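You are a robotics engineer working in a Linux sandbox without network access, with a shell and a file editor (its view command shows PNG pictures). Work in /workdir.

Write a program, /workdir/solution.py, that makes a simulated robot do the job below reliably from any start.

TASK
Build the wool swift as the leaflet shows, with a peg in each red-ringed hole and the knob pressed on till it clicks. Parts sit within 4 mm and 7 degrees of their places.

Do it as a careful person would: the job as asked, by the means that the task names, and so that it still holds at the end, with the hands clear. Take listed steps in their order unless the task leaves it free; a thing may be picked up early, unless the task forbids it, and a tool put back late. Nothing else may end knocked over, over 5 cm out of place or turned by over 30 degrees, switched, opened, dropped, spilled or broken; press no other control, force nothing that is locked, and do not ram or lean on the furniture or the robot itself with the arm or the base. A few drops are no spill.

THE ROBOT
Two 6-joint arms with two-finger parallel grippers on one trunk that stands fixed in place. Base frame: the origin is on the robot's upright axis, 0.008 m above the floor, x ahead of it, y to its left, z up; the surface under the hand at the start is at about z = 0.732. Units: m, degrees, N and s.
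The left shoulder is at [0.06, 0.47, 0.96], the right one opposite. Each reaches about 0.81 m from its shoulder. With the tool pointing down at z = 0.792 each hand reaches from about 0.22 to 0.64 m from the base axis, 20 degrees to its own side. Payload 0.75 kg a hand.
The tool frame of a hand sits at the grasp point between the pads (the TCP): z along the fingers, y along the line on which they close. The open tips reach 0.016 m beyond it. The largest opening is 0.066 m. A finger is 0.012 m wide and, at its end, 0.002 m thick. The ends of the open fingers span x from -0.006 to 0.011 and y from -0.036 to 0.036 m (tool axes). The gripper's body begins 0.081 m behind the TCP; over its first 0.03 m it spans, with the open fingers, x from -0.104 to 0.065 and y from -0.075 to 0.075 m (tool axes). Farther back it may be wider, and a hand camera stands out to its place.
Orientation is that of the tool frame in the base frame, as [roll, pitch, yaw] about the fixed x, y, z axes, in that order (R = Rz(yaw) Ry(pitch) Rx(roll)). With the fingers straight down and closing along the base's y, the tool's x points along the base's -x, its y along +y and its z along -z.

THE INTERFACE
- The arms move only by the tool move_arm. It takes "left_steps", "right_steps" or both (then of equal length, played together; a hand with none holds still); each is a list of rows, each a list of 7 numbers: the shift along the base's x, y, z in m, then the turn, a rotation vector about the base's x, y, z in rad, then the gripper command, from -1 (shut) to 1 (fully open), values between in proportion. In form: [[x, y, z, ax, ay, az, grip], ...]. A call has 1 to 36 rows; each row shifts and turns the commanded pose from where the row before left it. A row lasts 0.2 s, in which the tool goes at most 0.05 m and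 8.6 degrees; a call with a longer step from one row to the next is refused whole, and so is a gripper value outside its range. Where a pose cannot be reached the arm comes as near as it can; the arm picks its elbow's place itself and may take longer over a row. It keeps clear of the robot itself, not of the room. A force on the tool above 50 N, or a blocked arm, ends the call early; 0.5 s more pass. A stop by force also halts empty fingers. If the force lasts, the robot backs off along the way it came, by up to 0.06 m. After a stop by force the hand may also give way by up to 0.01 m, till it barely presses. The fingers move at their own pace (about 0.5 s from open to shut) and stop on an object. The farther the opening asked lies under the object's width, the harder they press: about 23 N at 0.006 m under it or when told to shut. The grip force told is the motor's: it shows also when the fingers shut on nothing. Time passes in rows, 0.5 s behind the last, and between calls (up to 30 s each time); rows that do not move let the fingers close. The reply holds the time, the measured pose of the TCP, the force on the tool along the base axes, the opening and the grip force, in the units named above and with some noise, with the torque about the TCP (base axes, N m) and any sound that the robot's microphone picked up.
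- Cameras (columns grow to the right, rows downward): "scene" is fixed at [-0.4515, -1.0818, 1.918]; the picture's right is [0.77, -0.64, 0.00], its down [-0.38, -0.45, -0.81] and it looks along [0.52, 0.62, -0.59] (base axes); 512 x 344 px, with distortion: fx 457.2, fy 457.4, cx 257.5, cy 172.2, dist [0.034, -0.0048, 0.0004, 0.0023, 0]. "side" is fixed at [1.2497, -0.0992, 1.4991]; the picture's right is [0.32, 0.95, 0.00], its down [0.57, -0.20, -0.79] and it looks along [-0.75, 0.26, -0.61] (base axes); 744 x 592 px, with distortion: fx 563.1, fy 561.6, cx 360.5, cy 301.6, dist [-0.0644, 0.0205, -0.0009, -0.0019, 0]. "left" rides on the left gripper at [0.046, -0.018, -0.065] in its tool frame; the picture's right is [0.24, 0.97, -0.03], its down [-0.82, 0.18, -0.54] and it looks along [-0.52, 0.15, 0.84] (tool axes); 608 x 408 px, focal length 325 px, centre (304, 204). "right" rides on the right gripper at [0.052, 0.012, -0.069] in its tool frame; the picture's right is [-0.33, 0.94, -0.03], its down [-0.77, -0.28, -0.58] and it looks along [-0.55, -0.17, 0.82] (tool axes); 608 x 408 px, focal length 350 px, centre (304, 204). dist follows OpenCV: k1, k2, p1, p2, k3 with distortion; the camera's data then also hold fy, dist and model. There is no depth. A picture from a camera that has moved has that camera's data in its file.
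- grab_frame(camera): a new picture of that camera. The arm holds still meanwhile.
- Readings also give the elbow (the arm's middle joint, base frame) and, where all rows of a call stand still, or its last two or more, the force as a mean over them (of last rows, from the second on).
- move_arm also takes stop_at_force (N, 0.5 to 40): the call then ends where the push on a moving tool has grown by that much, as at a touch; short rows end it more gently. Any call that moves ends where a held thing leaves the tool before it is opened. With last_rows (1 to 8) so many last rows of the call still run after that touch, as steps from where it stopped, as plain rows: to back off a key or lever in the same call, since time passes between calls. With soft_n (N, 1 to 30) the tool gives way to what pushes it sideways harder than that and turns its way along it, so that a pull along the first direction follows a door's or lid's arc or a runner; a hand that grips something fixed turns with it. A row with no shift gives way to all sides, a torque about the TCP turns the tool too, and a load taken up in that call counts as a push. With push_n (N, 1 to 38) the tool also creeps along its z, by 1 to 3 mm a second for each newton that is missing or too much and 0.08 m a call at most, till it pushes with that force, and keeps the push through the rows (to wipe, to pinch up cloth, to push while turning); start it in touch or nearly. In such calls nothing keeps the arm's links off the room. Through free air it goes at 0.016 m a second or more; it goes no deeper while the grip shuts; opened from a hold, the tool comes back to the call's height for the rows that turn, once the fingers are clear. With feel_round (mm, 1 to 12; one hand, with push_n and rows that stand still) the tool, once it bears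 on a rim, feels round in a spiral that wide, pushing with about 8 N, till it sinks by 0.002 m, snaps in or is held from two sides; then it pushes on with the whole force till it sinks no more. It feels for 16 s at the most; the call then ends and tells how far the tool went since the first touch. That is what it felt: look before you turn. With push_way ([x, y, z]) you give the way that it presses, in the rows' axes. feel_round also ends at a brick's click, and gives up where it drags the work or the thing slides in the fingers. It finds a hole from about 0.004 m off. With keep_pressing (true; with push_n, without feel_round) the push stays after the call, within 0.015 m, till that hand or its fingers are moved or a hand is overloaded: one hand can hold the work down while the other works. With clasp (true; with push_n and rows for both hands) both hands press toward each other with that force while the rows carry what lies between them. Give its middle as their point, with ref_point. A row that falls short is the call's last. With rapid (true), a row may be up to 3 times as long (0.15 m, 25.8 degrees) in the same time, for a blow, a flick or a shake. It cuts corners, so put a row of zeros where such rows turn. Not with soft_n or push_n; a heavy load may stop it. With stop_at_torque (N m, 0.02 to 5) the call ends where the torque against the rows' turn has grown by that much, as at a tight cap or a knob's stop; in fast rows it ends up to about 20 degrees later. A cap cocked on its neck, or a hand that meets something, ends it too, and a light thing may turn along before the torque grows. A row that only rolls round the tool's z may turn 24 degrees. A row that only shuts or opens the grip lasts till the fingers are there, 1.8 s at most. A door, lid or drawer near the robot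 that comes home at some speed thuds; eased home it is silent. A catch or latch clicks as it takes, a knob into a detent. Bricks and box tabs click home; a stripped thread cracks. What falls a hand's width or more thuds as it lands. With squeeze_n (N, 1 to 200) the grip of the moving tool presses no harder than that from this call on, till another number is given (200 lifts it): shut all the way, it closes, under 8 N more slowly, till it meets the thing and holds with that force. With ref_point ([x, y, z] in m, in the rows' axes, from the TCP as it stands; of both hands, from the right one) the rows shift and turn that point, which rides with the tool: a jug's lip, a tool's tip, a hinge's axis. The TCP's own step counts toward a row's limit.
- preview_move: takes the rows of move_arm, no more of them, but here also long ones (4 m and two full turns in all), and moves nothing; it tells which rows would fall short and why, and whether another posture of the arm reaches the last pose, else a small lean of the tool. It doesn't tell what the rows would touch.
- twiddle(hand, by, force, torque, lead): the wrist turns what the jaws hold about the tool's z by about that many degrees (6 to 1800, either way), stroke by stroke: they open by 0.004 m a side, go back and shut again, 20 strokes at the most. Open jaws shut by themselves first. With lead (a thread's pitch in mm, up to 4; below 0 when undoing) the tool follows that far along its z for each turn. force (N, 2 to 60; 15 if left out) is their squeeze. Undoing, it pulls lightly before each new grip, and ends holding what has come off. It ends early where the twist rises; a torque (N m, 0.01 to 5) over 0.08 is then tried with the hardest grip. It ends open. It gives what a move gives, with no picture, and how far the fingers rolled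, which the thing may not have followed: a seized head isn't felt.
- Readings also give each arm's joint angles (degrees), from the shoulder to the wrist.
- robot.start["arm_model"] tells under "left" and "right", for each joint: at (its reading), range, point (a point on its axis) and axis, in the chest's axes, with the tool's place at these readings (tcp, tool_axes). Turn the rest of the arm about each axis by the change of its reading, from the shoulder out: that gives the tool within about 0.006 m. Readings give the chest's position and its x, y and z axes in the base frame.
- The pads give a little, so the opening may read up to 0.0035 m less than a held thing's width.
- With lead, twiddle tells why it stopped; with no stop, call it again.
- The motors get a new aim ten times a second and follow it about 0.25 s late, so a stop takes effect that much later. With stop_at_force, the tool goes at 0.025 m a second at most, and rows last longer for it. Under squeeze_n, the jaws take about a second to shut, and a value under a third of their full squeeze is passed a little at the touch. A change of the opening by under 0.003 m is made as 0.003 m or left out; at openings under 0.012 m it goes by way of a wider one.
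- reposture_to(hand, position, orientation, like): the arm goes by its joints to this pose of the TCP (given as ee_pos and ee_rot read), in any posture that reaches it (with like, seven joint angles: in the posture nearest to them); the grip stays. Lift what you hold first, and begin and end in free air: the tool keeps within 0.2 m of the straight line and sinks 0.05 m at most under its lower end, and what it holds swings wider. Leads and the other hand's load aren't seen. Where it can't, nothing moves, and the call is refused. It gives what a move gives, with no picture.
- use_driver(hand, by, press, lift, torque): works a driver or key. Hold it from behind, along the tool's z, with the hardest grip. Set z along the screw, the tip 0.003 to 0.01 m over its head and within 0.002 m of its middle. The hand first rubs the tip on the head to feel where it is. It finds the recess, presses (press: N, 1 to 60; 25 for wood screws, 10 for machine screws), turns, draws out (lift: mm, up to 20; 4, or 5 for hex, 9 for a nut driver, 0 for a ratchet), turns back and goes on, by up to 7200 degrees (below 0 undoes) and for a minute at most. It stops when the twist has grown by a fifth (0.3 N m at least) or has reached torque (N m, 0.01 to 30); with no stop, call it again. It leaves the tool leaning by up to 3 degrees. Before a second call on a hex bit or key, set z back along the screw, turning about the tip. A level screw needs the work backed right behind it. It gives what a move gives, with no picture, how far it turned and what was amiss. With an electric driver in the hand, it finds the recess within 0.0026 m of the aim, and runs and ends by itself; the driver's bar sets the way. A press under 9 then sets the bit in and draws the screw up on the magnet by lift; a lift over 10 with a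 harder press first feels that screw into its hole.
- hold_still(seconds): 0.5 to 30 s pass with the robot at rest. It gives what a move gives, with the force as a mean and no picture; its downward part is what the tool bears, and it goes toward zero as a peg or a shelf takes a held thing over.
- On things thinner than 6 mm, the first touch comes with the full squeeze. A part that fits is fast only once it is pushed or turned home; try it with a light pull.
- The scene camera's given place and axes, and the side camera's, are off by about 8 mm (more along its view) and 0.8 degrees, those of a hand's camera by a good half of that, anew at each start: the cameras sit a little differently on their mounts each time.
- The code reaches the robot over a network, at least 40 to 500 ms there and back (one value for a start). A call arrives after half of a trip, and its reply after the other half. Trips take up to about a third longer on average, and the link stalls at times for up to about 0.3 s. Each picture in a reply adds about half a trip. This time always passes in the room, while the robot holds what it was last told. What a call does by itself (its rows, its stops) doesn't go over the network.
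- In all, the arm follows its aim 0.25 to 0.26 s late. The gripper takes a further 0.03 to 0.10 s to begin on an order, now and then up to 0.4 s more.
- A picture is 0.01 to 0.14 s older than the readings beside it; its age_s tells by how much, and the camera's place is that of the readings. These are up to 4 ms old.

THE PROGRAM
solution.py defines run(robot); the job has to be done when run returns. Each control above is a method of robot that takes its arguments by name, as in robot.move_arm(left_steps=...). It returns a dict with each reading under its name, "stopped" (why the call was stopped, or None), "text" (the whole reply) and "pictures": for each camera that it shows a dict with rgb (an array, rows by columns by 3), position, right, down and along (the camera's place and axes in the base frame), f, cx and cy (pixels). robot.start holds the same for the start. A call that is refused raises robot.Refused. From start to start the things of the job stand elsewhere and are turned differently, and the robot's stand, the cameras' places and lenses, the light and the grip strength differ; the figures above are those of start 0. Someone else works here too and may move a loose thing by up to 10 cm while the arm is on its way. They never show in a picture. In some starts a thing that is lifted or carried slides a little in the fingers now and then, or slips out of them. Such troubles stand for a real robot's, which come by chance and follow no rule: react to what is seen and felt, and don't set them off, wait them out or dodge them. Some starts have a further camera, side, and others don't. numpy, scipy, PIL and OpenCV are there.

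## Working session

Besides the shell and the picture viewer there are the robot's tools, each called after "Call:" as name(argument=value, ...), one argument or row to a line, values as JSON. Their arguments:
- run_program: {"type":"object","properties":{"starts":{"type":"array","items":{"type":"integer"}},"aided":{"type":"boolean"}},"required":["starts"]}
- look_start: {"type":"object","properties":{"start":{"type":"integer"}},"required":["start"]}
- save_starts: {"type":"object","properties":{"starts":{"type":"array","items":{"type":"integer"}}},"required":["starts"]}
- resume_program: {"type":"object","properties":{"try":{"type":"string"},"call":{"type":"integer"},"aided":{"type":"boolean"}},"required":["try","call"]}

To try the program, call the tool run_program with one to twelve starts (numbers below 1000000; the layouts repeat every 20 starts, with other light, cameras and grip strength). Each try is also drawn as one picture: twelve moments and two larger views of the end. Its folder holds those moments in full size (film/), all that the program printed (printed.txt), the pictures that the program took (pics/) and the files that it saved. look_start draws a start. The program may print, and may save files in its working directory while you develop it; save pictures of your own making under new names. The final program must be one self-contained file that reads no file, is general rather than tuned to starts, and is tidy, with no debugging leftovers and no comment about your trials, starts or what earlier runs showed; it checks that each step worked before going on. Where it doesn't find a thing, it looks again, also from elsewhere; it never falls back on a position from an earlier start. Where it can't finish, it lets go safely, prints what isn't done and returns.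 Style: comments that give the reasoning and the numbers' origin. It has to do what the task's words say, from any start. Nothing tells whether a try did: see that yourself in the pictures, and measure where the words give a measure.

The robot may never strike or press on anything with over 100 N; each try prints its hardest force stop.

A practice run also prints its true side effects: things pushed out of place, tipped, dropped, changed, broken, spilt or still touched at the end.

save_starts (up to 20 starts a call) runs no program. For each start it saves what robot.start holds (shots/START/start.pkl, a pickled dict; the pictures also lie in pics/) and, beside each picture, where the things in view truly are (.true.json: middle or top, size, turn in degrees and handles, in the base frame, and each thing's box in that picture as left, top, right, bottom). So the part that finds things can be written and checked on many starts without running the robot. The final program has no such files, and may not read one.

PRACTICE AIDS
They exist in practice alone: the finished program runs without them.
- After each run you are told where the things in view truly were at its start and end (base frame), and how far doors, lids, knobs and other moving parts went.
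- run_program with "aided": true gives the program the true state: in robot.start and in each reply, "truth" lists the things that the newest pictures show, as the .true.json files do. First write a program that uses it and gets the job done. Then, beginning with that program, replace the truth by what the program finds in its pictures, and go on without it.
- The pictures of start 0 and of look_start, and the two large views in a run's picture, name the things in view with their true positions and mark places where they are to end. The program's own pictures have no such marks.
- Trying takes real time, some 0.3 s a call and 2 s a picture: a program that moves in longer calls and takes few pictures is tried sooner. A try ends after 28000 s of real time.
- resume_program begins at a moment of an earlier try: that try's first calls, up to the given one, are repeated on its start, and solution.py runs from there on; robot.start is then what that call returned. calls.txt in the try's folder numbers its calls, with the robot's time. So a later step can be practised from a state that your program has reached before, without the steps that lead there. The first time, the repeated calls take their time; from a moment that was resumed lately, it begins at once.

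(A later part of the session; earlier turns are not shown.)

```bash
cd /workdir; cat src/30_view.py src/35_calib.py src/40_fit.py src/45_search.py; cat tr.py show.py dev_rec.py
```

```text
# ---------------------------------------------------------------- pictures

def told_camera_pose(picture):
    axes = np.array([picture["right"], picture["down"], picture["along"]]).T
    return pose(picture["position"], Rotation.from_matrix(axes).as_matrix())


class View:
    """A picture of a hand camera with the pose that it was taken from."""

    def __init__(self, arm):
        picture = arm.robot.grab_frame(camera=arm.name)["pictures"][arm.name]
        self.arm = arm
        self.rgb = np.ascontiguousarray(picture["rgb"], np.uint8)
        self.focal = picture["f"]
        self.centre = np.array([picture["cx"], picture["cy"]]) - 0.5   # counted from the first pixel's middle
        self.size = np.array(self.rgb.shape[1::-1])
        # The camera's told place and the tool's reading have noise of their own, so take their mean.
        told = told_camera_pose(picture) @ inverse(arm.mount)
        self.joints = arm.solve(moved(arm.read_pose, twist_between(arm.read_pose, told) / 2))
        self.stance = [(each, each.joints, each.gap) for each in (arm, arm.other)]
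        self.place()

    def place(self):
        self.pose = self.arm.tool_at(self.joints) @ self.arm.camera
        self.eye = self.pose[:3, 3]

    def project(self, points):
        local = (points - self.eye) @ self.pose[:3, :3]
        return local[..., :2] / np.maximum(local[..., 2:], 1e-4) * self.focal + self.centre

    def rays(self, pixels):
        flat = (pixels - self.centre) / self.focal
        return np.concatenate([flat, np.ones_like(flat[..., :1])], -1) @ self.pose[:3, :3].T

    def on_level(self, pixels, height):
        rays = self.rays(pixels)
        return self.eye + rays * (height - self.eye[2]) / rays[..., 2:]

    def from_above(self, image, grid):
        """An image of this view as it lies on a level grid."""
        corner = grid[0, 0]
        plane = self.pose[:3, :3].T @ np.c_[grid[0, 1] - corner, grid[1, 0] - corner, corner - self.eye]
        lens = np.r_[np.c_[self.focal * np.eye(2), self.centre], [UP]]
        flat = cv2.warpPerspective(image, lens @ plane, grid.shape[1::-1], flags=cv2.INTER_LINEAR | cv2.WARP_INVERSE_MAP)
        return flat

    def frames(self, pixels, margin=2):
        return np.all((pixels > margin) & (pixels < self.size - 1 - margin), axis=-1)

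    def screens(self):
        """What of the robot may be in the way: this hand's fingers and the other arm."""
        own, other = [arm.bodies(joints, gap) for arm, joints, gap in self.stance]
        return own[:2] + other

    def unscreened(self):
        """1 where the picture shows something else than the robot."""
        pixels = np.stack(np.meshgrid(*[np.arange(3.5, side, 8) for side in self.size]), -1)
        hidden = hidden_by(self.screens, self.eye + 0.5 * self.rays(pixels.reshape(-1, 2)), self.eye, 3 * MM)
        return np.kron(~hidden.reshape(pixels.shape[:2]), np.ones((8, 8))).astype(np.float32)

    def shows(self, points, others=()):
        """Which points are in the picture and hidden neither by the robot nor by these other bodies."""
        seen = self.frames(self.project(points))
        for bodies, margin in ((self.screens, 2 * MM), (others, -0.6 * MM)):
            if seen.any():
                seen[seen] = ~hidden_by(bodies, points[seen], self.eye, margin)
        return seen

    def tones(self):
        """Brightness, red against green, yellow against blue. Hue tells things apart better than shading does."""
        mix = np.float32([[0.33, 0.33, 0.33], [1.5, -1.5, 0], [0.5, 0.5, -1]])
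        return blur(self.rgb.astype(np.float32) @ mix.T, 0.8)

    def felt(self):
        """1 where the picture is green like the felt, whose sheen leaves only a faint tint."""
        red, green, blue = cv2.split(blur(self.rgb.astype(np.float32), 2.5))
        return ((green > 1.02 * red) & (green > 1.02 * blue) & (green > 45)).astype(np.float32)


def sample(image, pixels, method=cv2.INTER_LINEAR, border=cv2.BORDER_CONSTANT):
    """The image at a two-dimensional array of pixel places."""
    pixels = np.clip(pixels, -9, 9999).astype(np.float32)
    return cv2.remap(image, pixels, None, method, borderMode=border)


def level_grid(low, high, step, height):
    """Points of a level plane, x along the rows and y along the columns."""
    x, y = np.meshgrid(np.arange(low[0], high[0], step), np.arange(low[1], high[1], step), indexing="ij")
    return np.stack([x, y, np.full_like(x, height)], -1)


# ---------------------------------------------------------------- calibration on the felt

WORKSPACE = np.array([[0.10, -0.66], [0.86, 0.76]])   # what the hands reach, and half an arm of the swift more
PATCH = 16                                            # half a side of a matched patch of felt, mm


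def grain_map(view, grid):
    """The felt's grain (2 to 6 mm) as seen from above, at unit contrast, and how much of each patch is felt."""
    pixels = view.project(grid)
    mask = sample(cv2.erode(view.felt(), np.ones((7, 7))), pixels, cv2.INTER_NEAREST)
    mask *= norm(grid - view.eye) < 0.5   # farther off, a pixel is coarser than the grain
    grey = sample(view.rgb.astype(np.float32).mean(2), pixels, cv2.INTER_CUBIC) * mask

    def local_mean(image, sigma):
        return blur(image, sigma) / (blur(mask, sigma) + 1e-3)

    grain = (local_mean(grey, 0.8) - local_mean(grey, 3)) * mask
    grain /= np.sqrt(local_mean(grain ** 2, 8) + 0.1)
    return grain, cv2.blur(mask, (2 * PATCH + 1,) * 2)


def match_felt(views, height, reach):
    """Pixels of the same spots of felt in pairs of views, sought up to reach mm from where they are expected."""
    grid = level_grid(*WORKSPACE, MM, height)
    rim = PATCH + reach
    cells = np.mgrid[rim:grid.shape[0] - rim:20, rim:grid.shape[1] - rim:20].reshape(2, -1)
    spots = grid[cells[0], cells[1]]
    grains, usable = [], []
    for view in views:
        grain, cover = grain_map(view, grid)
        grains.append(grain)
        usable.append(cover[cells[0], cells[1]] > 0.85)
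    sights = [unit(spots - view.eye) for view in views]
    matches = []
    for a, b in itertools.combinations(range(len(views)), 2):
        # The grain is a sheen on the nap and looks alike only from within about 35 degrees.
        shared = np.flatnonzero(usable[a] & usable[b] & (np.sum(sights[a] * sights[b], 1) > np.cos(35 * DEG)))
        found = []
        for k in shared[::len(shared) // 30 + 1]:
            x, y = cells[:, k]
            patch = grains[a][x - PATCH:x + PATCH + 1, y - PATCH:y + PATCH + 1]
            area = grains[b][x - rim:x + rim + 1, y - rim:y + rim + 1]
            score = cv2.matchTemplate(area, patch, cv2.TM_CCORR) / patch.size
            i, j = np.unravel_index(score.argmax(), score.shape)
            if score[i, j] > 0.45 and 0 < min(i, j) and max(i, j) < 2 * reach:   # chance gives about 0.3
                shift = [i + vertex_offset(*score[i - 1:i + 2, j]), j + vertex_offset(*score[i, j - 1:j + 2]), reach]
                found.append([spots[k], spots[k] + (np.array(shift) - reach) * MM])
        if len(found) >= 3:
            here, there = np.transpose(found, (1, 0, 2))
            agree = norm(there - here - np.median(there - here, 0)) < 8 * MM
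            if agree.sum() >= max(3, len(found) / 2):
                matches.append((views[a], views[b], views[a].project(here[agree]), views[b].project(there[agree])))
    return matches


def calibrate(arms, views, height):
    """Finds the errors of both arms and the felt's height that make all views agree.

    Returns the height, and how uncertain it leaves the place of either tool over the middle of the table.
    """
    # Spreads from the robot's description: degrees at the wrist, less at the big joints, a few millimetres and
    # half a degree at the camera's mount and the arm's base, a centimetre in the height of the stand.
    arm_spread = np.r_[np.array([1, 0.6, 0.6, 2.5, 2.5, 2.5]) * DEG, [4 * MM] * 3, [0.35 * DEG] * 3,
                       [4 * MM] * 3, [0.25 * DEG] * 2]
    spread = np.r_[arm_spread, arm_spread, 15 * MM]
    state = np.r_[arms[0].errors, arms[1].errors, 0] / spread
    unknowns = np.eye(len(state))

    def adopt(values):
        values = values * spread
        for arm, own in zip(arms, values[:-1].reshape(2, -1)):
            arm.set_errors(own)
        for view in views:
            view.place()
        return height + values[-1]

    def pixel_errors(values):
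        level = adopt(values)
        return np.concatenate([b.project(a.on_level(in_a, level)) - in_b for a, b, in_a, in_b in matches])

    def tools_apart(values):
        level = adopt(values)
        left, right = [arm.tool_at(arm.solve(pose([0.35, 0, height], FINGERS_DOWN)))[:3, 3] for arm in arms]
        return np.r_[left - right, left[2] - level]

    def slopes(function):
        now = function(state)
        return now, np.stack([function(state + d) - now for d in 1e-3 * unknowns], -1) / 1e-3

    for reach in (45, 45, 25, 5):
        matches = match_felt(views, adopt(state), reach)
        if not matches:
            return height, np.inf
        # The matches of a pair share the noise of its two readings, so many count little more than a few.
        share = np.concatenate([np.full(len(m[2]), min(1, 6 / len(m[2]))) for m in matches])
        for tolerance in (reach, reach / 3, reach / 8, 1.0, 0.6):
            errors, slope = slopes(pixel_errors)
            weight = np.repeat(share / (1 + (norm(errors) / tolerance) ** 2) ** 2, 2) / max(0.4, tolerance / 4) ** 2
            slope = slope.reshape(-1, len(state))
            information = slope.T @ (slope * weight[:, None]) + unknowns
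            state = state - np.linalg.solve(information, slope.T @ (weight * errors.ravel()) + state)
        trace("calibration", reach, len(matches), sum(m[0].arm is not m[1].arm for m in matches), len(errors), np.percentile(norm(errors), [50, 90]))
    _, slope = slopes(tools_apart)
    doubt = np.sqrt(np.diag(slope @ np.linalg.solve(information, slope.T)).max())
    return adopt(state), doubt


# ---------------------------------------------------------------- fitting a shape to the edges in pictures

SWEEP = 32   # an edge is sought this many steps to either side of where it is expected


class Fit:
    """The pose near a guess at which a shape's edges lie best on those in some views.

    The shape may shift along and turn about the axes of a pivot frame, and grow, by about the seven spreads.
    support is 0 where the edges agree only by chance and nears 1 where all are plain to see. The worst side counts
    most in it, which gives away a shape that merely nestles against something else's edge.
    """

    def __init__(self, shape, guess, pivot, spread, views, others=()):
        self.shape, self.views, self.others = shape, views, others
        self.pivot, self.offset, self.spread = pivot, inverse(pivot) @ guess, np.array(spread)
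        self.state, self.information = np.zeros(7), np.eye(7)
        self.support = 0.0
        for search in (True, False, False):
            if not self.measure():
                break
            if search:
                self.search()
            self.refine()
        self.pose = self.pose_at(self.state * (np.arange(7) < 6))
        self.growth = 1 + self.state[6] * self.spread[6]

    def pose_at(self, state):
        change = state * self.spread
        return moved(self.pivot, change) @ self.offset @ np.diag([1 + change[6]] * 3 + [1])

    def motion(self, points):
        """How points of the shape move with each number of the state."""
        now = apply(self.pose_at(self.state), points)
        return np.stack([apply(self.pose_at(self.state + d), points) - now for d in 0.01 * np.eye(7)]) / 0.01

    def doubt(self, point):
        """How uncertain the place of a point of the shape is left, in its worst direction."""
        motion = self.motion(point)
        return np.sqrt(np.linalg.eigvalsh(motion.T @ np.linalg.solve(self.information, motion)).max())

    def measure(self):
        """Finds the likeliest edges across every visible piece of the outline."""
        frame, rigid = self.pose_at(self.state), self.pose_at(self.state * (np.arange(7) < 6))
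        slopes, profiles, sides = [], [], []
        for view in self.views:
            eye = apply(inverse(rigid), view.eye)
            middles, spans = self.shape.outline(eye)
            seen = view.shows(apply(frame, middles), self.others)
            seen[seen] = ~self.shape.hides(middles[seen] + unit(eye - middles[seen]) * 1.5 * MM, eye, -0.3 * MM)
            if not seen.any():
                continue
            points, spans = apply(frame, middles[seen]), spans[seen] @ frame[:3, :3].T
            pixels = view.project(points)
            along = view.project(points + spans / 2) - view.project(points - spans / 2)
            across = unit(along) @ [[0, 1], [-1, 0]]
            # A step is what a pixel's blur and a quarter of a millimetre's error in the shape come to.
            step = np.hypot(0.7, 0.25 * MM * view.focal / norm(points - view.eye))[:, None]
            slopes.append(np.sum((view.project(points + 0.01 * self.motion(middles[seen])) - pixels) * across, 2).T
                          / 0.01 / step)
            outward = unit(np.cross(spans, points - view.eye))
            outward *= np.sign(np.sum(outward * (points - apply(frame, self.shape.middle)), 1, keepdims=True))
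            sides.append(np.maximum(outward @ np.r_[spokes(8), [UP]].T, 0) ** 4)
            lines = pixels[:, None] + np.arange(-SWEEP - 2, SWEEP + 3)[:, None] * (across * step)[:, None]
            profiles.append(np.mean([sample(view.tones, lines + k * along[:, None], border=cv2.BORDER_REPLICATE)
                                     for k in np.linspace(-0.45, 0.45, 7)], 0))
        if sum(map(len, slopes)) < 12:
            self.support = 0.0
            return False
        self.origin, self.slopes, self.sides = self.state, np.concatenate(slopes), np.concatenate(sides)
        profiles = np.concatenate(profiles)
        contrast = norm(profiles[:, 2:] - profiles[:, :-2])
        before, here, after = contrast[:, :-2], contrast[:, 1:-1], contrast[:, 2:]
        # An edge counts by how far it stands out from the felt's speckle or whatever else the line crosses.
        clutter = 2 * np.median(here, 1, keepdims=True) + 6
        strength = here ** 2 / (here ** 2 + clutter ** 2) * ((here > before) & (here >= after))
        best = np.argsort(-strength, 1)[:, :8]
        self.strengths = np.take_along_axis(strength, best, 1)
        self.places = best - SWEEP + np.take_along_axis(np.clip(vertex_offset(before, here, after), -1, 1), best, 1)
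        return True

    def agreement(self, shifts, width):
        """How well each piece, shifted across by so many steps, lies on each of its edges."""
        return self.strengths * np.exp(-0.5 * ((self.places - shifts[..., None]) / width) ** 2)

    def search(self):
        """Tries a swarm of poses with a narrowing tolerance, since the nearest edge may be the wrong one."""
        random = np.random.default_rng(0)
        some = random.permutation(len(self.slopes))[:600]
        stiffness = self.slopes.T @ self.slopes / len(self.slopes)
        swarm = random.normal(size=(1200, 7)) * random.uniform(0.2, 1.2, (1200, 1))
        for width in (5, 3.5, 2.5, 1.8, 1.3, 1.0):
            table = self.agreement(np.arange(-SWEEP - 8, SWEEP + 8.1, 0.5)[:, None], width).max(2)
            rows = np.clip(np.rint(2 * (swarm @ self.slopes[some].T + SWEEP + 8)), 0, len(table) - 1).astype(int)
            score = table[rows, some].mean(1) - 0.004 * np.sum(swarm ** 2, 1)
            leaders = swarm[np.argsort(-score)[:40]]
            scatter = np.linalg.cholesky(np.linalg.inv(stiffness * (3 / width) ** 2 + 4 * np.eye(7)))
            swarm = np.r_[leaders, np.repeat(leaders, 15, 0) + random.normal(size=(600, 7)) @ scatter.T]
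        self.state = leaders[0]

    def refine(self):
        pieces = np.arange(len(self.slopes))
        for width in (2, 1.6, 1.3, 1.3, 1.3):
            shifts = self.slopes @ (self.state - self.origin)
            agreement = self.agreement(shifts, width)
            choice = agreement.argmax(1)
            weight = 0.3 * agreement[pieces, choice]   # neighbouring pieces err together, so each counts for less
            self.information = self.slopes.T @ (self.slopes * weight[:, None]) + np.eye(7)
            pull = self.slopes.T @ (weight * (self.places[pieces, choice] - shifts))
            self.state = self.state + np.linalg.solve(self.information, pull - self.state)
        chance = self.agreement(np.arange(-SWEEP, SWEEP, 2.0)[:, None], width).max(2).mean(0)
        gain = (agreement.max(1) - chance) / (1 - chance)
        overall = gain.sum() / (len(gain) + 10)
        self.support = (overall + 2 * np.min((gain @ self.sides + 2 * overall) / (self.sides.sum(0) + 3))) / 3


# ---------------------------------------------------------------- finding things

CELL, LAYER = 1.5 * MM, 4 * MM   # the search's steps in plan and in height


class Search:
    """Where within a region some views may show a shape.

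    The views are laid on a level plane. Edges at that very height fall together and add up; the felt's speckle and
    all that is higher or lower cancel out. An edge is a complex number whose angle is twice its normal's.
    """

    def __init__(self, views, corners):
        self.views, self.low, self.high = views, corners[:, :2].min(0), corners[:, :2].max(0)
        borders = ConvexHull(corners[:, :2]).equations
        self.inside = np.all(level_grid(self.low, self.high, CELL, 1) @ borders.T < 0, -1)
        self.level_edges = functools.cache(self.level_edges)

    def edges_by_view(self, height):
        """For each view: the window of the grid that it covers, the grid there, its edges and their weights."""
        whole = level_grid(self.low, self.high, CELL, height)
        for view in self.views:
            coarse = whole[::8, ::8]
            seen = np.argwhere(view.frames(view.project(coarse)) & (norm(coarse - view.eye) < 0.55))
            if len(seen) < 20:
                continue
            window = tuple(slice(8 * first, 8 * last + 8) for first, last in zip(seen.min(0), seen.max(0)))
            grid = whole[window]
            tones = blur(view.from_above(view.tones, grid), 0.7)
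            along_x, along_y = cv2.Sobel(tones, -1, 0, 1, scale=1 / 8), cv2.Sobel(tones, -1, 1, 0, scale=1 / 8)
            xx, yy, xy = [(a * b) @ np.ones(3, np.float32)
                          for a, b in ((along_x, along_x), (along_y, along_y), (along_x, along_y))]
            edges = (xx - yy + 2j * xy) / (xx + yy + 2 * cv2.blur(xx + yy, (15, 15)) + 6)
            ahead = (grid - view.eye) @ view.pose[:3, 2]
            weight = cv2.erode(view.from_above(view.unscreened, grid), np.ones((7, 7))) * (ahead > 0.03)
            yield view, window, grid, edges, weight / (1 + (ahead / 0.35) ** 4)

    def mean_map(self, layers):
        total = np.zeros(self.inside.shape, np.complex64)
        weights = np.full(self.inside.shape, 0.3, np.float32)   # what a single far view shows is not yet believed
        for window, values, weight in layers:
            total[window] += values * weight
            weights[window] += weight
        return total / weights

    def level_edges(self, height):
        return self.mean_map((window, edges, weight) for _, window, _, edges, weight in self.edges_by_view(height))

    def lying(self, shape, rest, turns, count):
        """Likely poses of a shape that rests like this, turned by any of these angles, by its outline from above."""
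        eye = apply(inverse(rest), [1e-3, 1e-3, 100])
        middles, spans = shape.outline(eye)
        points, spans = apply(rest, middles), unit(spans @ rest[:3, :3].T)
        level = (abs(spans[:, 2]) < 0.5) & ~shape.hides(middles + unit(eye) * 1.5 * MM, eye, -0.3 * MM)
        points, spans = points[level], spans[level]
        places, normals = points[:, :2] @ [1, 1j] / CELL, -(spans[:, :2] @ [1, 1j]) ** 2
        heights = np.rint(points[:, 2] / LAYER) * LAYER
        # Its four sides count alike, and the worst most, or any long straight edge would pass for a bar.
        sides = np.where(abs(spans[:, 0]) > abs(spans[:, 1]), points[:, 1] > 0, 2 + (points[:, 0] > 0))
        normals /= np.bincount(sides)[sides]
        rim = int(abs(places).max()) + 2
        layers = {height: [np.pad(part(self.level_edges(height)), rim) for part in (np.real, np.imag)]
                  for height in set(heights)}
        rows, columns = self.inside.shape
        best, best_turn = np.zeros((2, rows, columns), np.float32)
        for turn in turns:
            scores = np.zeros((4, rows, columns), np.float32)
            for place, normal, height, side in zip(places * np.exp(1j * turn), normals * np.exp(2j * turn), heights, sides):
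                x, y = rim + round(place.real), rim + round(place.imag)
                for layer, factor in zip(layers[height], (normal.real, normal.imag)):
                    cv2.scaleAdd(layer[x:x + rows, y:y + columns], factor, scores[side], scores[side])
            score = (scores.min(0) + scores.mean(0)) / 2
            best_turn[score > best] = turn
            best = np.maximum(best, score)
        return [pose(spot, rot_z(best_turn[cell])) @ rest for cell, spot in self.peaks(best, count)]

    def standing(self, rest, ribs, count):
        """Likely poses of an upright round shape, by its two sides at some (radius, height) ribs."""
        def sides(radius, height):
            for view, window, grid, edges, weight in self.edges_by_view(rest[2, 3] + height):
                across = unit(grid[..., :2] - view.eye[:2]) @ [[0, 1], [-1, 0]]
                response = (edges * (across @ [1, -1j]) ** 2).real.astype(np.float32)
                cells = np.moveaxis(np.indices(response.shape), 0, -1)
                one, other = [sample(response, (cells + k * across * radius / CELL)[..., ::-1]) for k in (-1, 1)]
                yield window, (np.minimum(one, other) + (one + other) / 2) / 2, weight

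        score = np.mean([self.mean_map(sides(*rib)).real for rib in ribs], 0)
        return [shifted(rest, spot) for _, spot in self.peaks(score, count)]

    def peaks(self, score, count):
        cells = np.argwhere((score == cv2.dilate(score, np.ones((11, 11)))) & (score > 0) & self.inside)
        for cell in cells[np.argsort(-score[tuple(cells.T)])[:count]]:
            yield tuple(cell), np.r_[self.low + cell * CELL, 0]


# tr.py run lo hi [name]: readings and truth by call
import pickle,numpy as np,sys
run,lo,hi=sys.argv[1],int(sys.argv[2]),int(sys.argv[3]); names=sys.argv[4].split(',') if len(sys.argv)>4 else ['peg']; moves=len(sys.argv)<6
st,log=pickle.load(open(f'runs/{run}/log.pkl','rb'))
for i in range(lo,min(hi,len(log))):
    n,k,r=log[i]
    if n=='grab_frame':
        t=[(x['name'][-4:],[round(c*1000) for c in x['centre']],x.get('tilt')) for x in r.get('truth') or [] if any(m in x['name'] for m in names)]
        if t or moves: print(i,k['camera'],*t)
    elif moves:
        h='left' if 'left_steps' in k else 'right'; s=np.array(k[h+'_steps'])
        print(i,h,'t',r['t'],len(s),(s[:,:3].sum(0)*1000).round(1),np.degrees(s[:,3:6].sum(0)).round(1),round(s[-1,6],2),'->',r[h+'_ee_pos'],r[h+'_ee_rot'],r[h+'_contact_force'],r[h+'_finger_gap'],r.get('heard') or '')
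# show.py run #n... : overlay of recorded fits;  show.py run c12 c13: plain pictures by call
import sol as S, numpy as np, sys, pickle, glob, cv2
from tools import *
d=glob.glob('runs/'+sys.argv[1])[0]; st,log=pickle.load(open(d+'/log.pkl','rb')); sh=pickle.load(open(d+'/show.pkl','rb')); ims=[]
def pic(c): p=list(log[c][2]['pictures'].values())[0]; return p,cv2.imdecode(p['rgb'],1)
for a in sys.argv[2:]:
    if a[0]=='c':
        lo,_,hi=a[1:].partition('-')
        for c in range(int(lo),int(hi or lo)+1):
            if log[c][0]=='grab_frame': im=cv2.resize(pic(c)[1][::-1,::-1],(500,336),interpolation=cv2.INTER_AREA); cv2.putText(im,str(c),(3,14),0,.5,(255,0,255)); ims.append(im)
        continue
    name,vs,edges,planes,T=sh[int(a)]; s=S.Shape.__new__(S.Shape); s.edges,s.planes=edges,planes
    for c,P in vs[-3:]:
        p,rgb=pic(c); v=S.View.__new__(S.View); v.rgb=rgb; v.pose=P; v.eye=P[:3,3]; v.focal=p['f']; v.centre=np.array([p['cx'],p['cy']])-.5; v.size=np.array(rgb.shape[1::-1]); v.screens=[]
        u=v.project(S.apply(T,edges[:,0])); u=u[v.frames(u)]
        if not len(u): u=np.array([[0,0],[608,408.]])
        k=float(np.clip(min((np.array([500,336])/(np.ptp(u,axis=0)+50))),.82,4)); im=draw(S,v,[(s,T)],k)
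        im=cv2.getRectSubPix(im,(500,336),tuple(np.clip((u.min(0)+u.max(0))/2*k,[250,168],v.size*k-[250,168])))[::-1,::-1].copy(); cv2.putText(im,f'{a}:{c}',(3,14),0,.5,(255,0,255)); ims.append(im)
save('v/a.png',grid(ims,3 if len(ims)!=4 else 2))

# ---- development recorder
import pickle as _pickle, time as _time, traceback as _tb
np.set_printoptions(suppress=True, linewidth=200, precision=3)
_LOG=[]
_SHOW=[]
_vi=View.__init__
def _vinit(s,arm): s.call=len(_LOG); _vi(s,arm)
View.__init__=_vinit
def trace(*a,show=None):
    if show: _SHOW.append((a[:2],[(v.call,v.pose) for v in show[0]],show[1].edges,show[1].planes,show[2])); a=a+(f'#{len(_SHOW)-1}',)
    print(f"[{len(_LOG)}]",*[(round(float(x),3) if isinstance(x,(float,np.floating)) else x.round(1) if isinstance(x,np.ndarray) and abs(x).max()>1.2 else x) for x in a],file=_OUT,flush=True)
import sys as _sys
_OUT=_sys.stdout
class _Rec:
    def __init__(s,r): s.r=r; s.start=r.start; s.Refused=r.Refused
    def __getattr__(s,n):
        f=getattr(s.r,n)
        def g(**k):
            r=f(**k); c=dict(r)
            c['pictures']={a:{**p,'rgb':cv2.imencode('.png',np.asarray(p['rgb']))[1]} for a,p in r.get('pictures',{}).items()}
            _LOG.append((n,k,c))
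            extra=[l for l in r['text'].split('\n') if not l.startswith(('t:','left_','right_','chest','left joints','right joints','taken'))]
            if extra or r.get('stopped'): trace('REPLY',n,r.get('stopped'),extra)
            return r
        return g
_run=run
def run(robot):
    global _OUT
    _OUT=open('trace.txt','w'); t=_time.time()
    try: _run(_Rec(robot))
    except Exception: trace(_tb.format_exc()); print(_tb.format_exc()[-100:])
    finally:
        trace('real time',_time.time()-t,'cpu',_time.process_time()); _pickle.dump(_SHOW,open('show.pkl','wb')); _pickle.dump((robot.start,_LOG),open('log.pkl','wb'))
```

```bash
cd /workdir; for d in runs/013_start*; do echo "== $d"; grep -e SETBACK -e REPLY -e DROPPED -e END $d/trace.txt | cut -c1-130 | awk '{k=$0; sub(/^\[[0-9]+\] */,"",k); if (k==p) {n++} else {if (n>0) print "   x" n+1; print; n=0}; p=k} END {if (n>0) print "   x" n+1}' | head -14; done
```

```text
== runs/013_start41
[99] REPLY move_arm stopped in row 6 (left hand): the held thing left the tool; the commanded pose is now the measured one ['stopp
[99] SETBACK the left arm did not get there: stopped in row 6 (left hand): the held thing left the tool; the commanded pose is now
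[100] DROPPED cross foot
[254] SETBACK the bush or its seat cannot be made out
[428] REPLY move_arm None ['heard: snap']
[440] SETBACK the peg 3 has moved
   x5
[545] SETBACK the right arm cannot reach there
[547] SETBACK the right arm has no free way
[547] SETBACK the right arm cannot reach there
   x13
== runs/013_start42
[286] SETBACK the left arm has no free way
   x25
== runs/013_start43
[360] REPLY move_arm None ['heard: snap']
[534] REPLY move_arm None ['heard: thud']
[652] SETBACK no grip takes the peg 3 to its seat
[701] REPLY move_arm None ['heard: thud']
[706] SETBACK the knob is not seen in its seat
[741] SETBACK the light arm or its seat cannot be made out
[813] SETBACK the spindle is nowhere to be seen
[844] SETBACK the spindle cannot be made out
[897] SETBACK the spindle is nowhere to be seen
   x3
[1060] SETBACK the spindle cannot be made out
   x9
[1287] END ['spindle', 'bush', 'light arm', 'dark arm', 'knob', 'peg 2', 'peg 3', 'peg 1', 'peg 4']
== runs/013_start44
== runs/013_start46
[444] REPLY move_arm None ['heard: snap']
[451] SETBACK the peg 4 has moved
[513] SETBACK the peg 3 has moved
   x4
[610] SETBACK the peg 4 is nowhere to be seen
   x2
[690] SETBACK the peg 4 cannot be made out
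[743] SETBACK the peg 4 is nowhere to be seen
   x12
[1343] END ['peg 4', 'peg 3', 'peg 2', 'peg 1']
== runs/013_start47
[355] REPLY move_arm None ['heard: snap']
[419] REPLY move_arm None ['heard: thud']
[420] REPLY move_arm None ['heard: thud, thud']
[422] SETBACK the peg 3 is not seen in its seat
[469] SETBACK the peg 4 is nowhere to be seen
   x2
[548] SETBACK the peg 4 cannot be made out
   x2
[604] SETBACK no grip takes the peg 4 to its seat
   x17
[844] END ['peg 4', 'peg 3', 'peg 1', 'peg 2']
== runs/013_start48
[375] REPLY move_arm None ['heard: snap']
[387] SETBACK the peg 2 has moved
   x6
[527] SETBACK the peg 4 has moved
   x3
[616] SETBACK the peg 4 is not seen in its seat
[690] REPLY move_arm None ['heard: thud, thud']
[694] SETBACK the peg 3 is not seen in its seat
[747] SETBACK no grip takes the peg 2 to its seat
   x9
[854] END ['peg 2', 'peg 4', 'peg 1', 'peg 3']
== runs/013_start49
[302] SETBACK the dark arm has moved
[434] REPLY move_arm None ['heard: snap']
[469] REPLY move_arm None ['heard: thud']
[471] SETBACK the peg 4 is not seen in its seat
[499] SETBACK the peg 4 cannot be made out
[559] SETBACK no grip takes the peg 4 to its seat
   x19
[814] END ['peg 4', 'peg 3', 'peg 1', 'peg 2']
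== runs/013_start50
[154] SETBACK the spindle cannot be made out
[166] SETBACK no grip takes the spindle to its seat
[194] SETBACK the spindle cannot be made out
[220] SETBACK no grip takes the spindle to its seat
   x25
[558] END ['spindle', 'bush', 'light arm', 'dark arm', 'knob', 'peg 4', 'peg 3', 'peg 2', 'peg 1']
== runs/013_start51
[299] SETBACK the right arm has no free way
[312] SETBACK the left arm has no free way
   x24
[590] END ['dark arm', 'knob', 'peg 4', 'peg 3', 'peg 2', 'peg 1']
== runs/013_start56
[297] SETBACK the left arm has no free way
   x25
[610] END ['dark arm', 'knob', 'peg 4', 'peg 2', 'peg 1', 'peg 3']
== runs/013_start58
[195] SETBACK the bush has moved
[390] SETBACK the knob has moved
   x3
[505] SETBACK the knob does not go in
   x5
[735] SETBACK there is no place to look from
   x15
[904] END ['spindle', 'bush', 'light arm', 'knob', 'peg 4', 'peg 3', 'peg 1', 'peg 2']
```

```bash
cd /workdir; grep -v -e candidate -e sink -e calibration runs/013_start48/trace.txt | awk -F'[][]' '$2>=376 && $2<=425' | cut -c1-200
```

```text
[380] refit dark arm support 0.453 moved [ 1.083 -0.207 -0.064] tilt 0.532 doubt 0.217 #70
[380] refit knob support 0.537 moved [ 0.501  0.062 -0.008] tilt 1.418 doubt 0.284 #71
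[380] seated? knob [-0.344  0.515 -0.591] tilt 1.418 turn 63.644
[385] refit peg 2 support 0.457 moved [-0.218  0.366 -0.478] tilt 0.044 doubt 0.196 #72
[385] seated? peg 2 [  94.3 -518.7  -46.4] tilt 0.044 turn 54.867
[385] grip peg 2 right at [ 0.  0. 50.] lean 35.0 play 20.0 take [ -6.8  30.  105.5  56.   35.2 -96.6]
[387] refit peg 2 support 0.216 moved [0.413 0.23  0.228] tilt 0.107 doubt 0.698 #73
[387] SETBACK the peg 2 has moved
[395] refit foot support 0.564 moved [-0.622  0.213  0.404] tilt 0.27 doubt 0.368 #74
[395] seated? foot [ 0.6 -1.4 -0.3] tilt 0.27 turn 0.587
[395] refit cross foot support 0.467 moved [-0.848  0.032 -0.73 ] tilt 0.197 doubt 0.339 #75
[395] seated? cross foot [ 0.264 -0.001 -0.01 ] tilt 0.197 turn 0.023
[395] refit light arm support 0.558 moved [-0.867 -0.214 -0.176] tilt 0.171 doubt 0.14 #76
[395] seated? light arm [-0.4  1.8  0.4] tilt 0.171 turn 0.05
[395] refit dark arm support 0.584 moved [-0.292 -0.039 -0.158] tilt 0.492 doubt 0.124 #77
[395] seated? dark arm [-0.184  0.002  0.227] tilt 0.492 turn 0.015
[395] refit knob support 0.635 moved [ 0.079 -0.349  0.452] tilt 2.266 doubt 0.267 #78
[395] seated? knob [-0.068  0.045 -0.133] tilt 2.266 turn 13.341
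[399] refit peg 2 support 0.459 moved [-0.138 -0.215  0.296] tilt 0.096 doubt 0.19 #79
[399] seated? peg 2 [  94.7 -518.6  -46.1] tilt 0.096 turn 42.756
[399] grip peg 2 right at [ 0.  0. 50.] lean 35.0 play 20.0 take [  -8.4   32.9   99.7   51.    44.7 -102.5]
[401] refit peg 2 support 0.183 moved [0.108 0.097 0.153] tilt 0.134 doubt 0.704 #80
[401] SETBACK the peg 2 has moved
[409] refit foot support 0.538 moved [ 0.076 -0.21   0.036] tilt 0.14 doubt 0.281 #81
[409] seated? foot [ 0.5 -1.6 -0.3] tilt 0.14 turn 0.486
[409] refit cross foot support 0.645 moved [ 0.058 -0.226 -0.006] tilt 0.497 doubt 0.342 #82
[409] seated? cross foot [ 0.233 -0.105 -0.016] tilt 0.497 turn 0.037
[409] refit light arm support 0.603 moved [ 0.018 -0.294 -0.006] tilt 0.186 doubt 0.106 #83
[409] seated? light arm [-0.7  1.8  0.4] tilt 0.186 turn 0.114
[409] refit dark arm support 0.576 moved [-0.177 -0.033  0.006] tilt 0.57 doubt 0.119 #84
[409] seated? dark arm [-0.138  0.048  0.385] tilt 0.57 turn 0.027
[409] refit knob support 0.658 moved [-0.081 -0.171  0.134] tilt 1.725 doubt 0.258 #85
[409] seated? knob [-0.124  0.042 -0.003] tilt 1.725 turn 6.31
[413] refit peg 2 support 0.482 moved [ 0.005  0.244 -0.331] tilt 0.19 doubt 0.186 #86
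[413] seated? peg 2 [  94.6 -518.   -46.4] tilt 0.19 turn 82.975
[413] grip peg 2 right at [ 0.  0. 50.] lean 35.0 play 20.0 take [ -7.2  30.4 104.7  55.5  36.8 -97.8]
[415] refit peg 2 support 0.128 moved [0.611 0.192 0.205] tilt 0.239 doubt 0.71 #87
[415] SETBACK the peg 2 has moved
[423] refit foot support 0.566 moved [-0.047 -0.092 -0.065] tilt 0.22 doubt 0.271 #88
[423] seated? foot [ 0.4 -1.7 -0.3] tilt 0.22 turn 0.446
[423] refit cross foot support 0.631 moved [ 0.015 -0.033 -0.027] tilt 0.527 doubt 0.344 #89
[423] seated? cross foot [ 0.219 -0.197 -0.044] tilt 0.527 turn 0.026
[423] refit light arm support 0.595 moved [-0.028 -0.031 -0.094] tilt 0.114 doubt 0.107 #90
[423] seated? light arm [-0.7  1.8  0.3] tilt 0.114 turn 0.077
[423] refit dark arm support 0.589 moved [-0.222 -0.028  0.103] tilt 0.528 doubt 0.118 #91
[423] seated? dark arm [-0.164  0.043  0.388] tilt 0.528 turn 0.022
[423] refit knob support 0.658 moved [-0.094 -0.002 -0.008] tilt 1.344 doubt 0.264 #92
[423] seated? knob [-0.063  0.001 -0.013] tilt 1.344 turn 17.797
```

```bash
cd /workdir; export OMP_NUM_THREADS=1; for s in 41 46 49 58; do grep -B1 "has moved" runs/013_start$s/trace.txt | grep refit | cut -c1-140 | sed "s/^/$s /"; done; python show.py 013_start48 73 80 87 c386 c400 c414
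```

```text
41 [440] refit peg 3 support 0.157 moved [-0.009  0.334  0.14 ] tilt 0.082 doubt 0.697 #94
41 [455] refit peg 3 support 0.197 moved [-0.319  0.584  0.036] tilt 0.011 doubt 0.689 #101
41 [470] refit peg 3 support 0.19 moved [-0.221  0.355  0.003] tilt 0.189 doubt 0.695 #108
41 [485] refit peg 3 support 0.164 moved [-0.088 -0.175  0.034] tilt 0.196 doubt 0.699 #115
41 [504] refit peg 3 support 0.172 moved [0.252 0.196 0.19 ] tilt 0.197 doubt 0.701 #123
46 [451] refit peg 4 support 0.201 moved [0.41  0.309 0.13 ] tilt 0.087 doubt 0.659 #77
46 [513] refit peg 3 support 0.017 moved [-0.329 -0.322 -0.032] tilt 0.153 doubt 0.805 #95
46 [527] refit peg 3 support 0.081 moved [-0.084 -0.488  0.056] tilt 0.05 doubt 0.684 #103
46 [541] refit peg 3 support 0.11 moved [-0.35  -0.093  0.012] tilt 0.194 doubt 0.639 #111
46 [559] refit peg 3 support -0.036 moved [-0.061 -0.411  0.045] tilt 0.171 doubt 0.792 #120
49 [302] refit dark arm support 0.088 moved [-0.2  2.2 -0.2] tilt 0.628 doubt 0.771 #59
58 [194] refit bush support -0.027 moved [ 0.496 -0.497 -0.097] tilt 0.539 doubt 0.614 #30
58 [389] refit knob support 0.186 moved [ 0.269 -0.142 -0.044] tilt 0.902 doubt 0.474 #72
58 [411] refit knob support 0.175 moved [ 0.124 -0.257 -0.026] tilt 3.331 doubt 0.478 #80
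58 [433] refit knob support 0.2 moved [ 0.197 -0.072  0.013] tilt 6.15 doubt 0.484 #88
```

View /workdir/v/a.png

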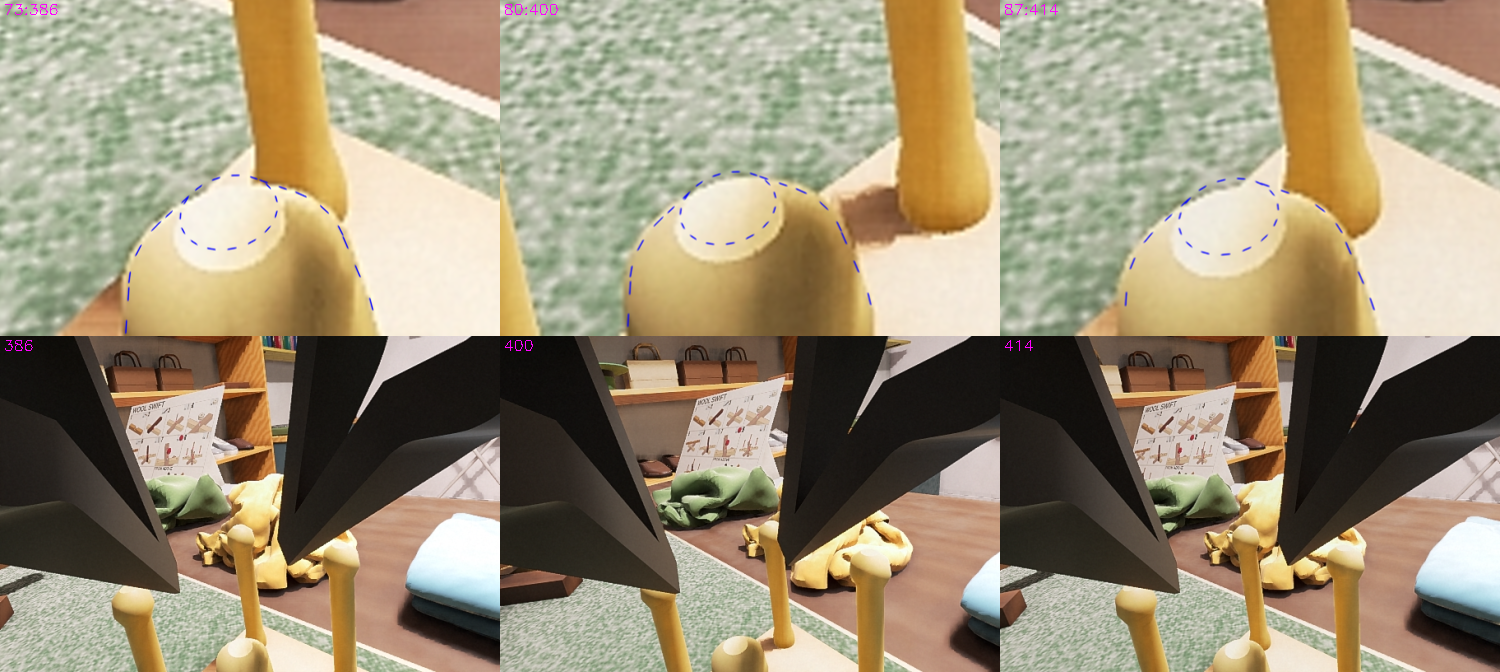

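```bash
cd /workdir; export OMP_NUM_THREADS=1; grep -v -e candidate -e calibration runs/013_start49/trace.txt | awk -F'[][]' '$2>=440 && $2<=472' | cut -c1-170; python tr.py 013_start49 452 472 peg_4,peg,arm | cut -c1-330
```

```text
[442] refit peg 4 support 0.278 moved [-0.146  0.197  0.11 ] tilt 0.058 doubt 0.767 #83
[442] refit peg 4 support 0.373 moved [ 0.131 -0.175 -0.137] tilt 0.148 doubt 0.185 #84
[447] refit peg 4 support 0.539 moved [-0.195  0.282 -0.036] tilt 0.069 doubt 0.738 #85
[447] refit peg 4 support 0.462 moved [ 0.182 -0.106  0.041] tilt 0.175 doubt 0.139 #86
[447] take miss [-0.037 -0.34  -0.811]
[448] gap 10.8 12.117
[449] put [ 55.5  56.   48.  -13.5  34.8  19.5]
[453] hold peg 4 (0, 0, 0) support 0.56 state [ 0.631 -0.163  0.775  0.079  0.101 -0.088  0.   ] doubt 0.45 #87
[453] refit light arm support 0.371 moved [0.774 0.351 0.115] tilt 0.215 doubt 1.197 #88
[463]    sink 0 7.838 [1.191 0.721] [-4.8, -5.8, 2.6]
[464]    sink 0 1.58 [2.3 1.3] [-2.2, -2.5, 3.3]
[466] hold peg 4 (0, 0, 0) support 0.515 state [ 0.016 -0.052 -0.12   0.027  0.25  -0.03   0.   ] doubt 0.54 #89
[466] refit light arm support 0.146 moved [-0.2  1.6 -0.4] tilt 1.653 doubt 0.493 #90
[466] peg offset [-2.5 -1.6  1.7]
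[469] REPLY move_arm None ['heard: thud']
[471] refit light arm support 0.215 moved [ 0.6 -2.6  0.4] tilt 0.865 doubt 1.299 #91
[471] refit peg 4 support 0.069 moved [ 1.6 -0.4 -3.1] tilt 2.06 doubt 1.487 #92
[471] SETBACK the peg 4 is not seen in its seat
452 left (' arm', [476, -1, 796], 0) (' arm', [475, 0, 795], 0) (' peg', [479, 107, 868], 1) (' peg', [657, -239, 801], 0) (' peg', [580, -303, 801], 0) (' peg', [655, -305, 801], 0)
453 right t 833.3 2 [-0.5  0.4 -7. ] [ 0.1 -0.  -0.3] -1.0 -> [0.4841, 0.0973, 0.8757] [-179.9, 42.6, -136.0] [1.4, 2.4, 4.2] 0.0108 
454 right t 834.3 1 [ 0.2  2.5 23.8] [ 1.4 -0.8 -0. ] -1.0 -> [0.4846, 0.0977, 0.8781] [179.9, 42.5, -136.3] [-6.7, -10.7, -1.4] 0.0108 
455 right t 835.2 1 [-1.4  0.4  1.7] [-0.1  0.1  0.1] -1.0 -> [0.4846, 0.0977, 0.8782] [179.8, 42.6, -136.3] [5.1, 7.2, -1.9] 0.0108 
456 right t 836.2 1 [-1.7 -0.2 -2. ] [-0.2  0.2  0.1] -1.0 -> [0.4825, 0.0979, 0.8775] [-179.7, 42.3, -136.1] [7.8, 10.0, -1.2] 0.0108 
457 right t 837.2 1 [-0.8  0.4 -1.6] [ 0.  0. -0.] -1.0 -> [0.4813, 0.0986, 0.8775] [-179.7, 42.3, -136.1] [8.7, 12.2, 0.8] 0.0108 
458 right t 838.1 1 [ 0.2 -0.8 -3.8] [-0.2  0.1  0. ] -1.0 -> [0.4812, 0.0987, 0.8774] [-179.7, 42.3, -136.2] [-2.3, -3.0, -0.9] 0.0108 
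459 right t 839.1 1 [ 0.3 -1.  -2.1] [-0.2  0.1  0. ] -1.0 -> [0.4804, 0.0981, 0.8748] [-179.8, 42.1, -136.2] [7.3, 11.7, 1.0] 0.0108 
460 right t 840.0 1 [ 1.  -0.7  3. ] [ 0.3 -0.2 -0. ] -1.0 -> [0.4801, 0.0982, 0.8742] [-179.8, 42.1, -136.2] [1.1, 3.4, -2.3] 0.0108 
461 right t 841.0 1 [ 0.5 -0.6  0. ] [ 0. -0.  0.] -1.0 -> [0.4808, 0.0972, 0.8734] [-179.7, 41.9, -136.2] [7.3, 11.9, -0.6] 0.0108 
462 right t 842.0 1 [ -1.2  -1.9 -26.8] [-1.6  1.1  0.1] -1.0 -> [0.48, 0.0967, 0.8677] [-179.9, 41.9, -135.8] [-4.8, -5.8, 2.6] 0.0108 
463 right t 842.9 1 [ 0.6 -0.  -7. ] [0.1 0.1 0.1] -1.0 -> [0.4792, 0.0965, 0.8615] [-179.9, 41.5, -135.8] [-2.2, -2.5, 3.3] 0.0108 
464 right (' arm', [476, -2, 797], 6) (' arm', [475, -2, 797], 6) (' peg', [474, 106, 847], 1) (' peg', [657, -239, 801], 0) (' peg', [580, -303, 801], 0) (' peg', [655, -305, 801], 0)
465 left (' arm', [476, -2, 797], 6) (' arm', [475, -2, 797], 6) (' peg', [475, 106, 847], 1) (' peg', [657, -239, 801], 0) (' peg', [580, -303, 801], 0) (' peg', [655, -305, 801], 0)
466 right t 845.0 2 [-3.9 -1.6 -6.5] [-0.9  0.7  0.2] -1.0 -> [0.4766, 0.0966, 0.8569] [179.8, 41.3, -136.0] [3.2, 6.8, 5.4] 0.0108 
467 right t 847.1 4 [0. 0. 0.] [0. 0. 0.] -0.21 -> [0.4766, 0.0968, 0.857] [179.6, 41.3, -136.1] [6.9, 10.6, 0.4] 0.0258 
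468 right t 849.5 8 [  1.5   2.4 104.4] [ 2.3 -1.5  0.3] -0.21 -> [0.4791, 0.0958, 0.9187] [-179.5, 39.8, -135.2] [-0.2, -0.7, -6.3] 0.0258 thud
469 right (' arm', [476, -3, 796], 0) (' arm', [476, -3, 796], 0) (' peg', [675, 235, 756], 89) (' peg', [657, -239, 801], 0) (' peg', [580, -303, 801], 0) (' peg', [655, -305, 801], 0)
470 left (' arm', [476, -3, 796], 0) (' arm', [476, -3, 796], 0) (' peg', [675, 235, 756], 89) (' peg', [657, -239, 801], 0) (' peg', [580, -303, 801], 0) (' peg', [655, -305, 801], 0)
471 left t 854.0 14 [-181.4  177.    80.8] [ 53.2 -10.2  53.2] 1.0 -> [0.3161, 0.3784, 0.9898] [-179.1, -6.2, 160.4] [9.1, -2.1, 1.9] 0.0658 
```

```bash
cd /workdir; export OMP_NUM_THREADS=1; grep -v -e candidate -e calibration runs/013_start47/trace.txt | awk -F'[][]' '$2>=404 && $2<=422' | cut -c1-150; python tr.py 013_start47 412 421 peg,arm | cut -c1-330; echo;  grep -v -e candidate -e calibration runs/013_start43/trace.txt | awk -F'[][]' '$2>=518 && $2<=538' | cut -c1-150; python tr.py 013_start43 527 537 peg,arm | cut -c1-330
```

```text
[405] hold peg 3 (0, 0, 0) support 0.537 state [ 0.8 -0.4  0.2 -0.  -1.4  0.1  0. ] doubt 0.264 #83
[405] refit dark arm support 0.467 moved [ 0.756  0.195 -0.685] tilt 0.336 doubt 0.688 #84
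[411]    sink 0 12.464 [ 1.034 -0.462] [4.1, 3.4, 3.3]
[412]    sink 0 10.667 [ 0.492 -0.197] [3.6, 3.2, 2.8]
[413]    sink 0 9.369 [-0.145 -0.381] [2.6, 2.1, 4.4]
[414]    sink 0 6.752 [-0.336 -0.021] [2.9, 2.9, 3.9]
[415]    sink 0 -1.053 [-0.4  2.7] [-9.6, -10.1, 1.2]
[417] hold peg 3 (0, 0, 0) support 0.484 state [ 0.699  0.167 -0.203  0.172  0.279 -0.097  0.   ] doubt 0.535 #85
[417] refit dark arm support 0.497 moved [ 0.214 -0.31  -0.24 ] tilt 0.491 doubt 0.554 #86
[417] peg offset [-0.5 -1.4 -0.7]
[419] REPLY move_arm None ['heard: thud']
[420] REPLY move_arm None ['heard: thud, thud']
[422] refit dark arm support 0.509 moved [-3.1 -0.2 -0.5] tilt 0.49 doubt 2.147 #87
[422] refit peg 3 support 0.058 moved [-3.3 -4.1  3.5] tilt 2.643 doubt 0.571 #88
[422] SETBACK the peg 3 is not seen in its seat
412 right t 644.7 1 [ 0.4 -0.2 -2.3] [ 0.1 -0.  -0. ] -1.0 -> [0.5117, 0.0487, 0.8602] [-179.3, 37.8, -117.2] [2.6, 2.1, 4.4] 0.0108 
413 right t 645.5 1 [-0.  -0.2 -2.3] [-0.   0.1 -0. ] -1.0 -> [0.512, 0.0484, 0.8576] [-179.4, 37.7, -117.3] [2.9, 2.9, 3.9] 0.0108 
414 right t 646.3 1 [-0.3  0.2 -2.7] [-0.1  0.1  0. ] -1.0 -> [0.5123, 0.0463, 0.8498] [-179.3, 37.0, -117.6] [-9.6, -10.1, 1.2] 0.0108 
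415 right (' arm', [405, 40, 796], 0) (' arm', [405, 40, 796], 1) (' peg', [510, 52, 843], 0) (' peg', [571, -246, 801], 0) (' peg', [391, 145, 844], 0) (' peg', [575, -311, 801], 0)
416 left (' arm', [405, 40, 796], 0) (' arm', [405, 40, 796], 1) (' peg', [510, 52, 843], 0) (' peg', [571, -246, 801], 0) (' peg', [391, 145, 844], 0) (' peg', [575, -311, 801], 0)
417 right t 647.7 2 [ 0.2 -2.1 -3. ] [-0.5  0.1 -0.2] -1.0 -> [0.5126, 0.0454, 0.8483] [-179.0, 36.9, -117.7] [4.0, 3.8, 2.7] 0.0108 
418 right t 649.7 4 [0. 0. 0.] [0. 0. 0.] -0.21 -> [0.5125, 0.0448, 0.8467] [-179.0, 36.8, -117.7] [8.8, 8.6, 0.7] 0.0259 thud
419 right t 651.9 8 [1.000e-01 8.000e-01 1.143e+02] [ 1.9 -1.8  0.3] -0.21 -> [0.5125, 0.0461, 0.9306] [-179.2, 36.7, -117.3] [5.1, 5.5, -3.9] 0.0259 thud, thud
420 right (' arm', [402, 40, 796], 0) (' arm', [402, 40, 796], 0) (' peg', [555, -27, 758], 89) (' peg', [571, -246, 801], 0) (' peg', [119, 191, 8], 89) (' peg', [575, -311, 801], 0)

[528]    sink 0 15.908 [-0.4 -1.7] [0.9, 2.5, 1.1]
[529]    sink 0 13.208 [-0.  -1.3] [3.7, 5.8, 2.8]
[530]    sink 0 11.938 [ 0.793 -0.104] [-5.2, -8.3, 0.9]
[531]    sink 0 10.744 [0.698 0.09 ] [-1.9, -1.9, 2.7]
[532]    sink 0 9.23 [ 0.277 -0.497] [-2.6, -2.6, 3.4]
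[533]    sink 0 8.601 [-0.6 -1.7] [1.3, 5.8, 7.4]
[534] REPLY move_arm None ['heard: thud']
[535]    sink 0 5.726 [0.26  0.602] [2.0, 4.7, 4.8]
[536]    sink 0 3.647 [0.659 1.092] [-3.4, -6.6, 1.7]
[538] hold peg 4 (0, 0, 0) support 0.523 state [-0.163  0.139 -0.521 -0.046  0.644  0.004  0.   ] doubt 0.435 #113
[538] refit light arm support 0.259 moved [ 0.5 -2.3 -0.2] tilt 3.319 doubt 0.574 #114
[538] peg offset [ 9.7 -5.4 10.5]
527 right t 942.4 1 [ -2.2  -4.5 -21.4] [-2.   1.2 -0.2] -1.0 -> [0.3664, -0.0077, 0.8634] [179.1, 13.9, -179.2] [0.9, 2.5, 1.1] 0.0109 
528 right t 943.5 1 [-0.3 -1.8 -5.4] [-0.5  0.3 -0.1] -1.0 -> [0.3661, -0.0082, 0.8607] [179.0, 13.8, -179.2] [3.7, 5.8, 2.8] 0.0109 
529 right t 944.5 1 [ 0.4 -0.8 -2.8] [-0.1  0.  -0.1] -1.0 -> [0.3654, -0.0091, 0.8594] [179.3, 13.7, -179.4] [-5.2, -8.3, 0.9] 0.0109 
530 right t 945.7 1 [ 0.9 -0.3 -2.1] [-0.1 -0.1 -0. ] -1.0 -> [0.3656, -0.0093, 0.8582] [179.3, 13.6, -179.4] [-1.9, -1.9, 2.7] 0.0109 
531 right t 946.8 1 [ 0.5  0.  -2.1] [-0.  -0.   0.1] -1.0 -> [0.3659, -0.0088, 0.8567] [179.2, 13.7, -179.4] [-2.6, -2.6, 3.4] 0.0109 
532 right t 947.8 1 [ 0.1 -0.2 -2.2] [-0.1  0.   0. ] -1.0 -> [0.3667, -0.0079, 0.8561] [178.9, 13.8, -179.3] [1.3, 5.8, 7.4] 0.0111 
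533 right t 948.9 1 [ 0.  -0.4  9.3] [ 0.4 -0.3 -0.1] -1.0 -> [0.3663, -0.0089, 0.8554] [179.1, 13.8, -179.3] [4.4, 8.8, 1.3] 0.0109 thud
534 right t 949.9 1 [ -0.5  -0.8 -11.5] [-0.7  0.4 -0. ] -1.0 -> [0.3659, -0.0099, 0.8532] [179.2, 13.7, -179.2] [2.0, 4.7, 4.8] 0.0109 
535 right t 951.0 1 [0.7 1.6 0. ] [ 0.3 -0.2  0. ] -1.0 -> [0.3656, -0.0102, 0.8511] [179.4, 13.6, -179.2] [-3.4, -6.6, 1.7] 0.0109 
536 right (' arm', [420, 79, 793], 5) (' arm', [420, 79, 793], 5) (' peg', [587, -103, 752], 89) (' peg', [367, -15, 846], 2) (' peg', [608, 278, 752], 89) (' peg', [396, 220, 752], 89)
```

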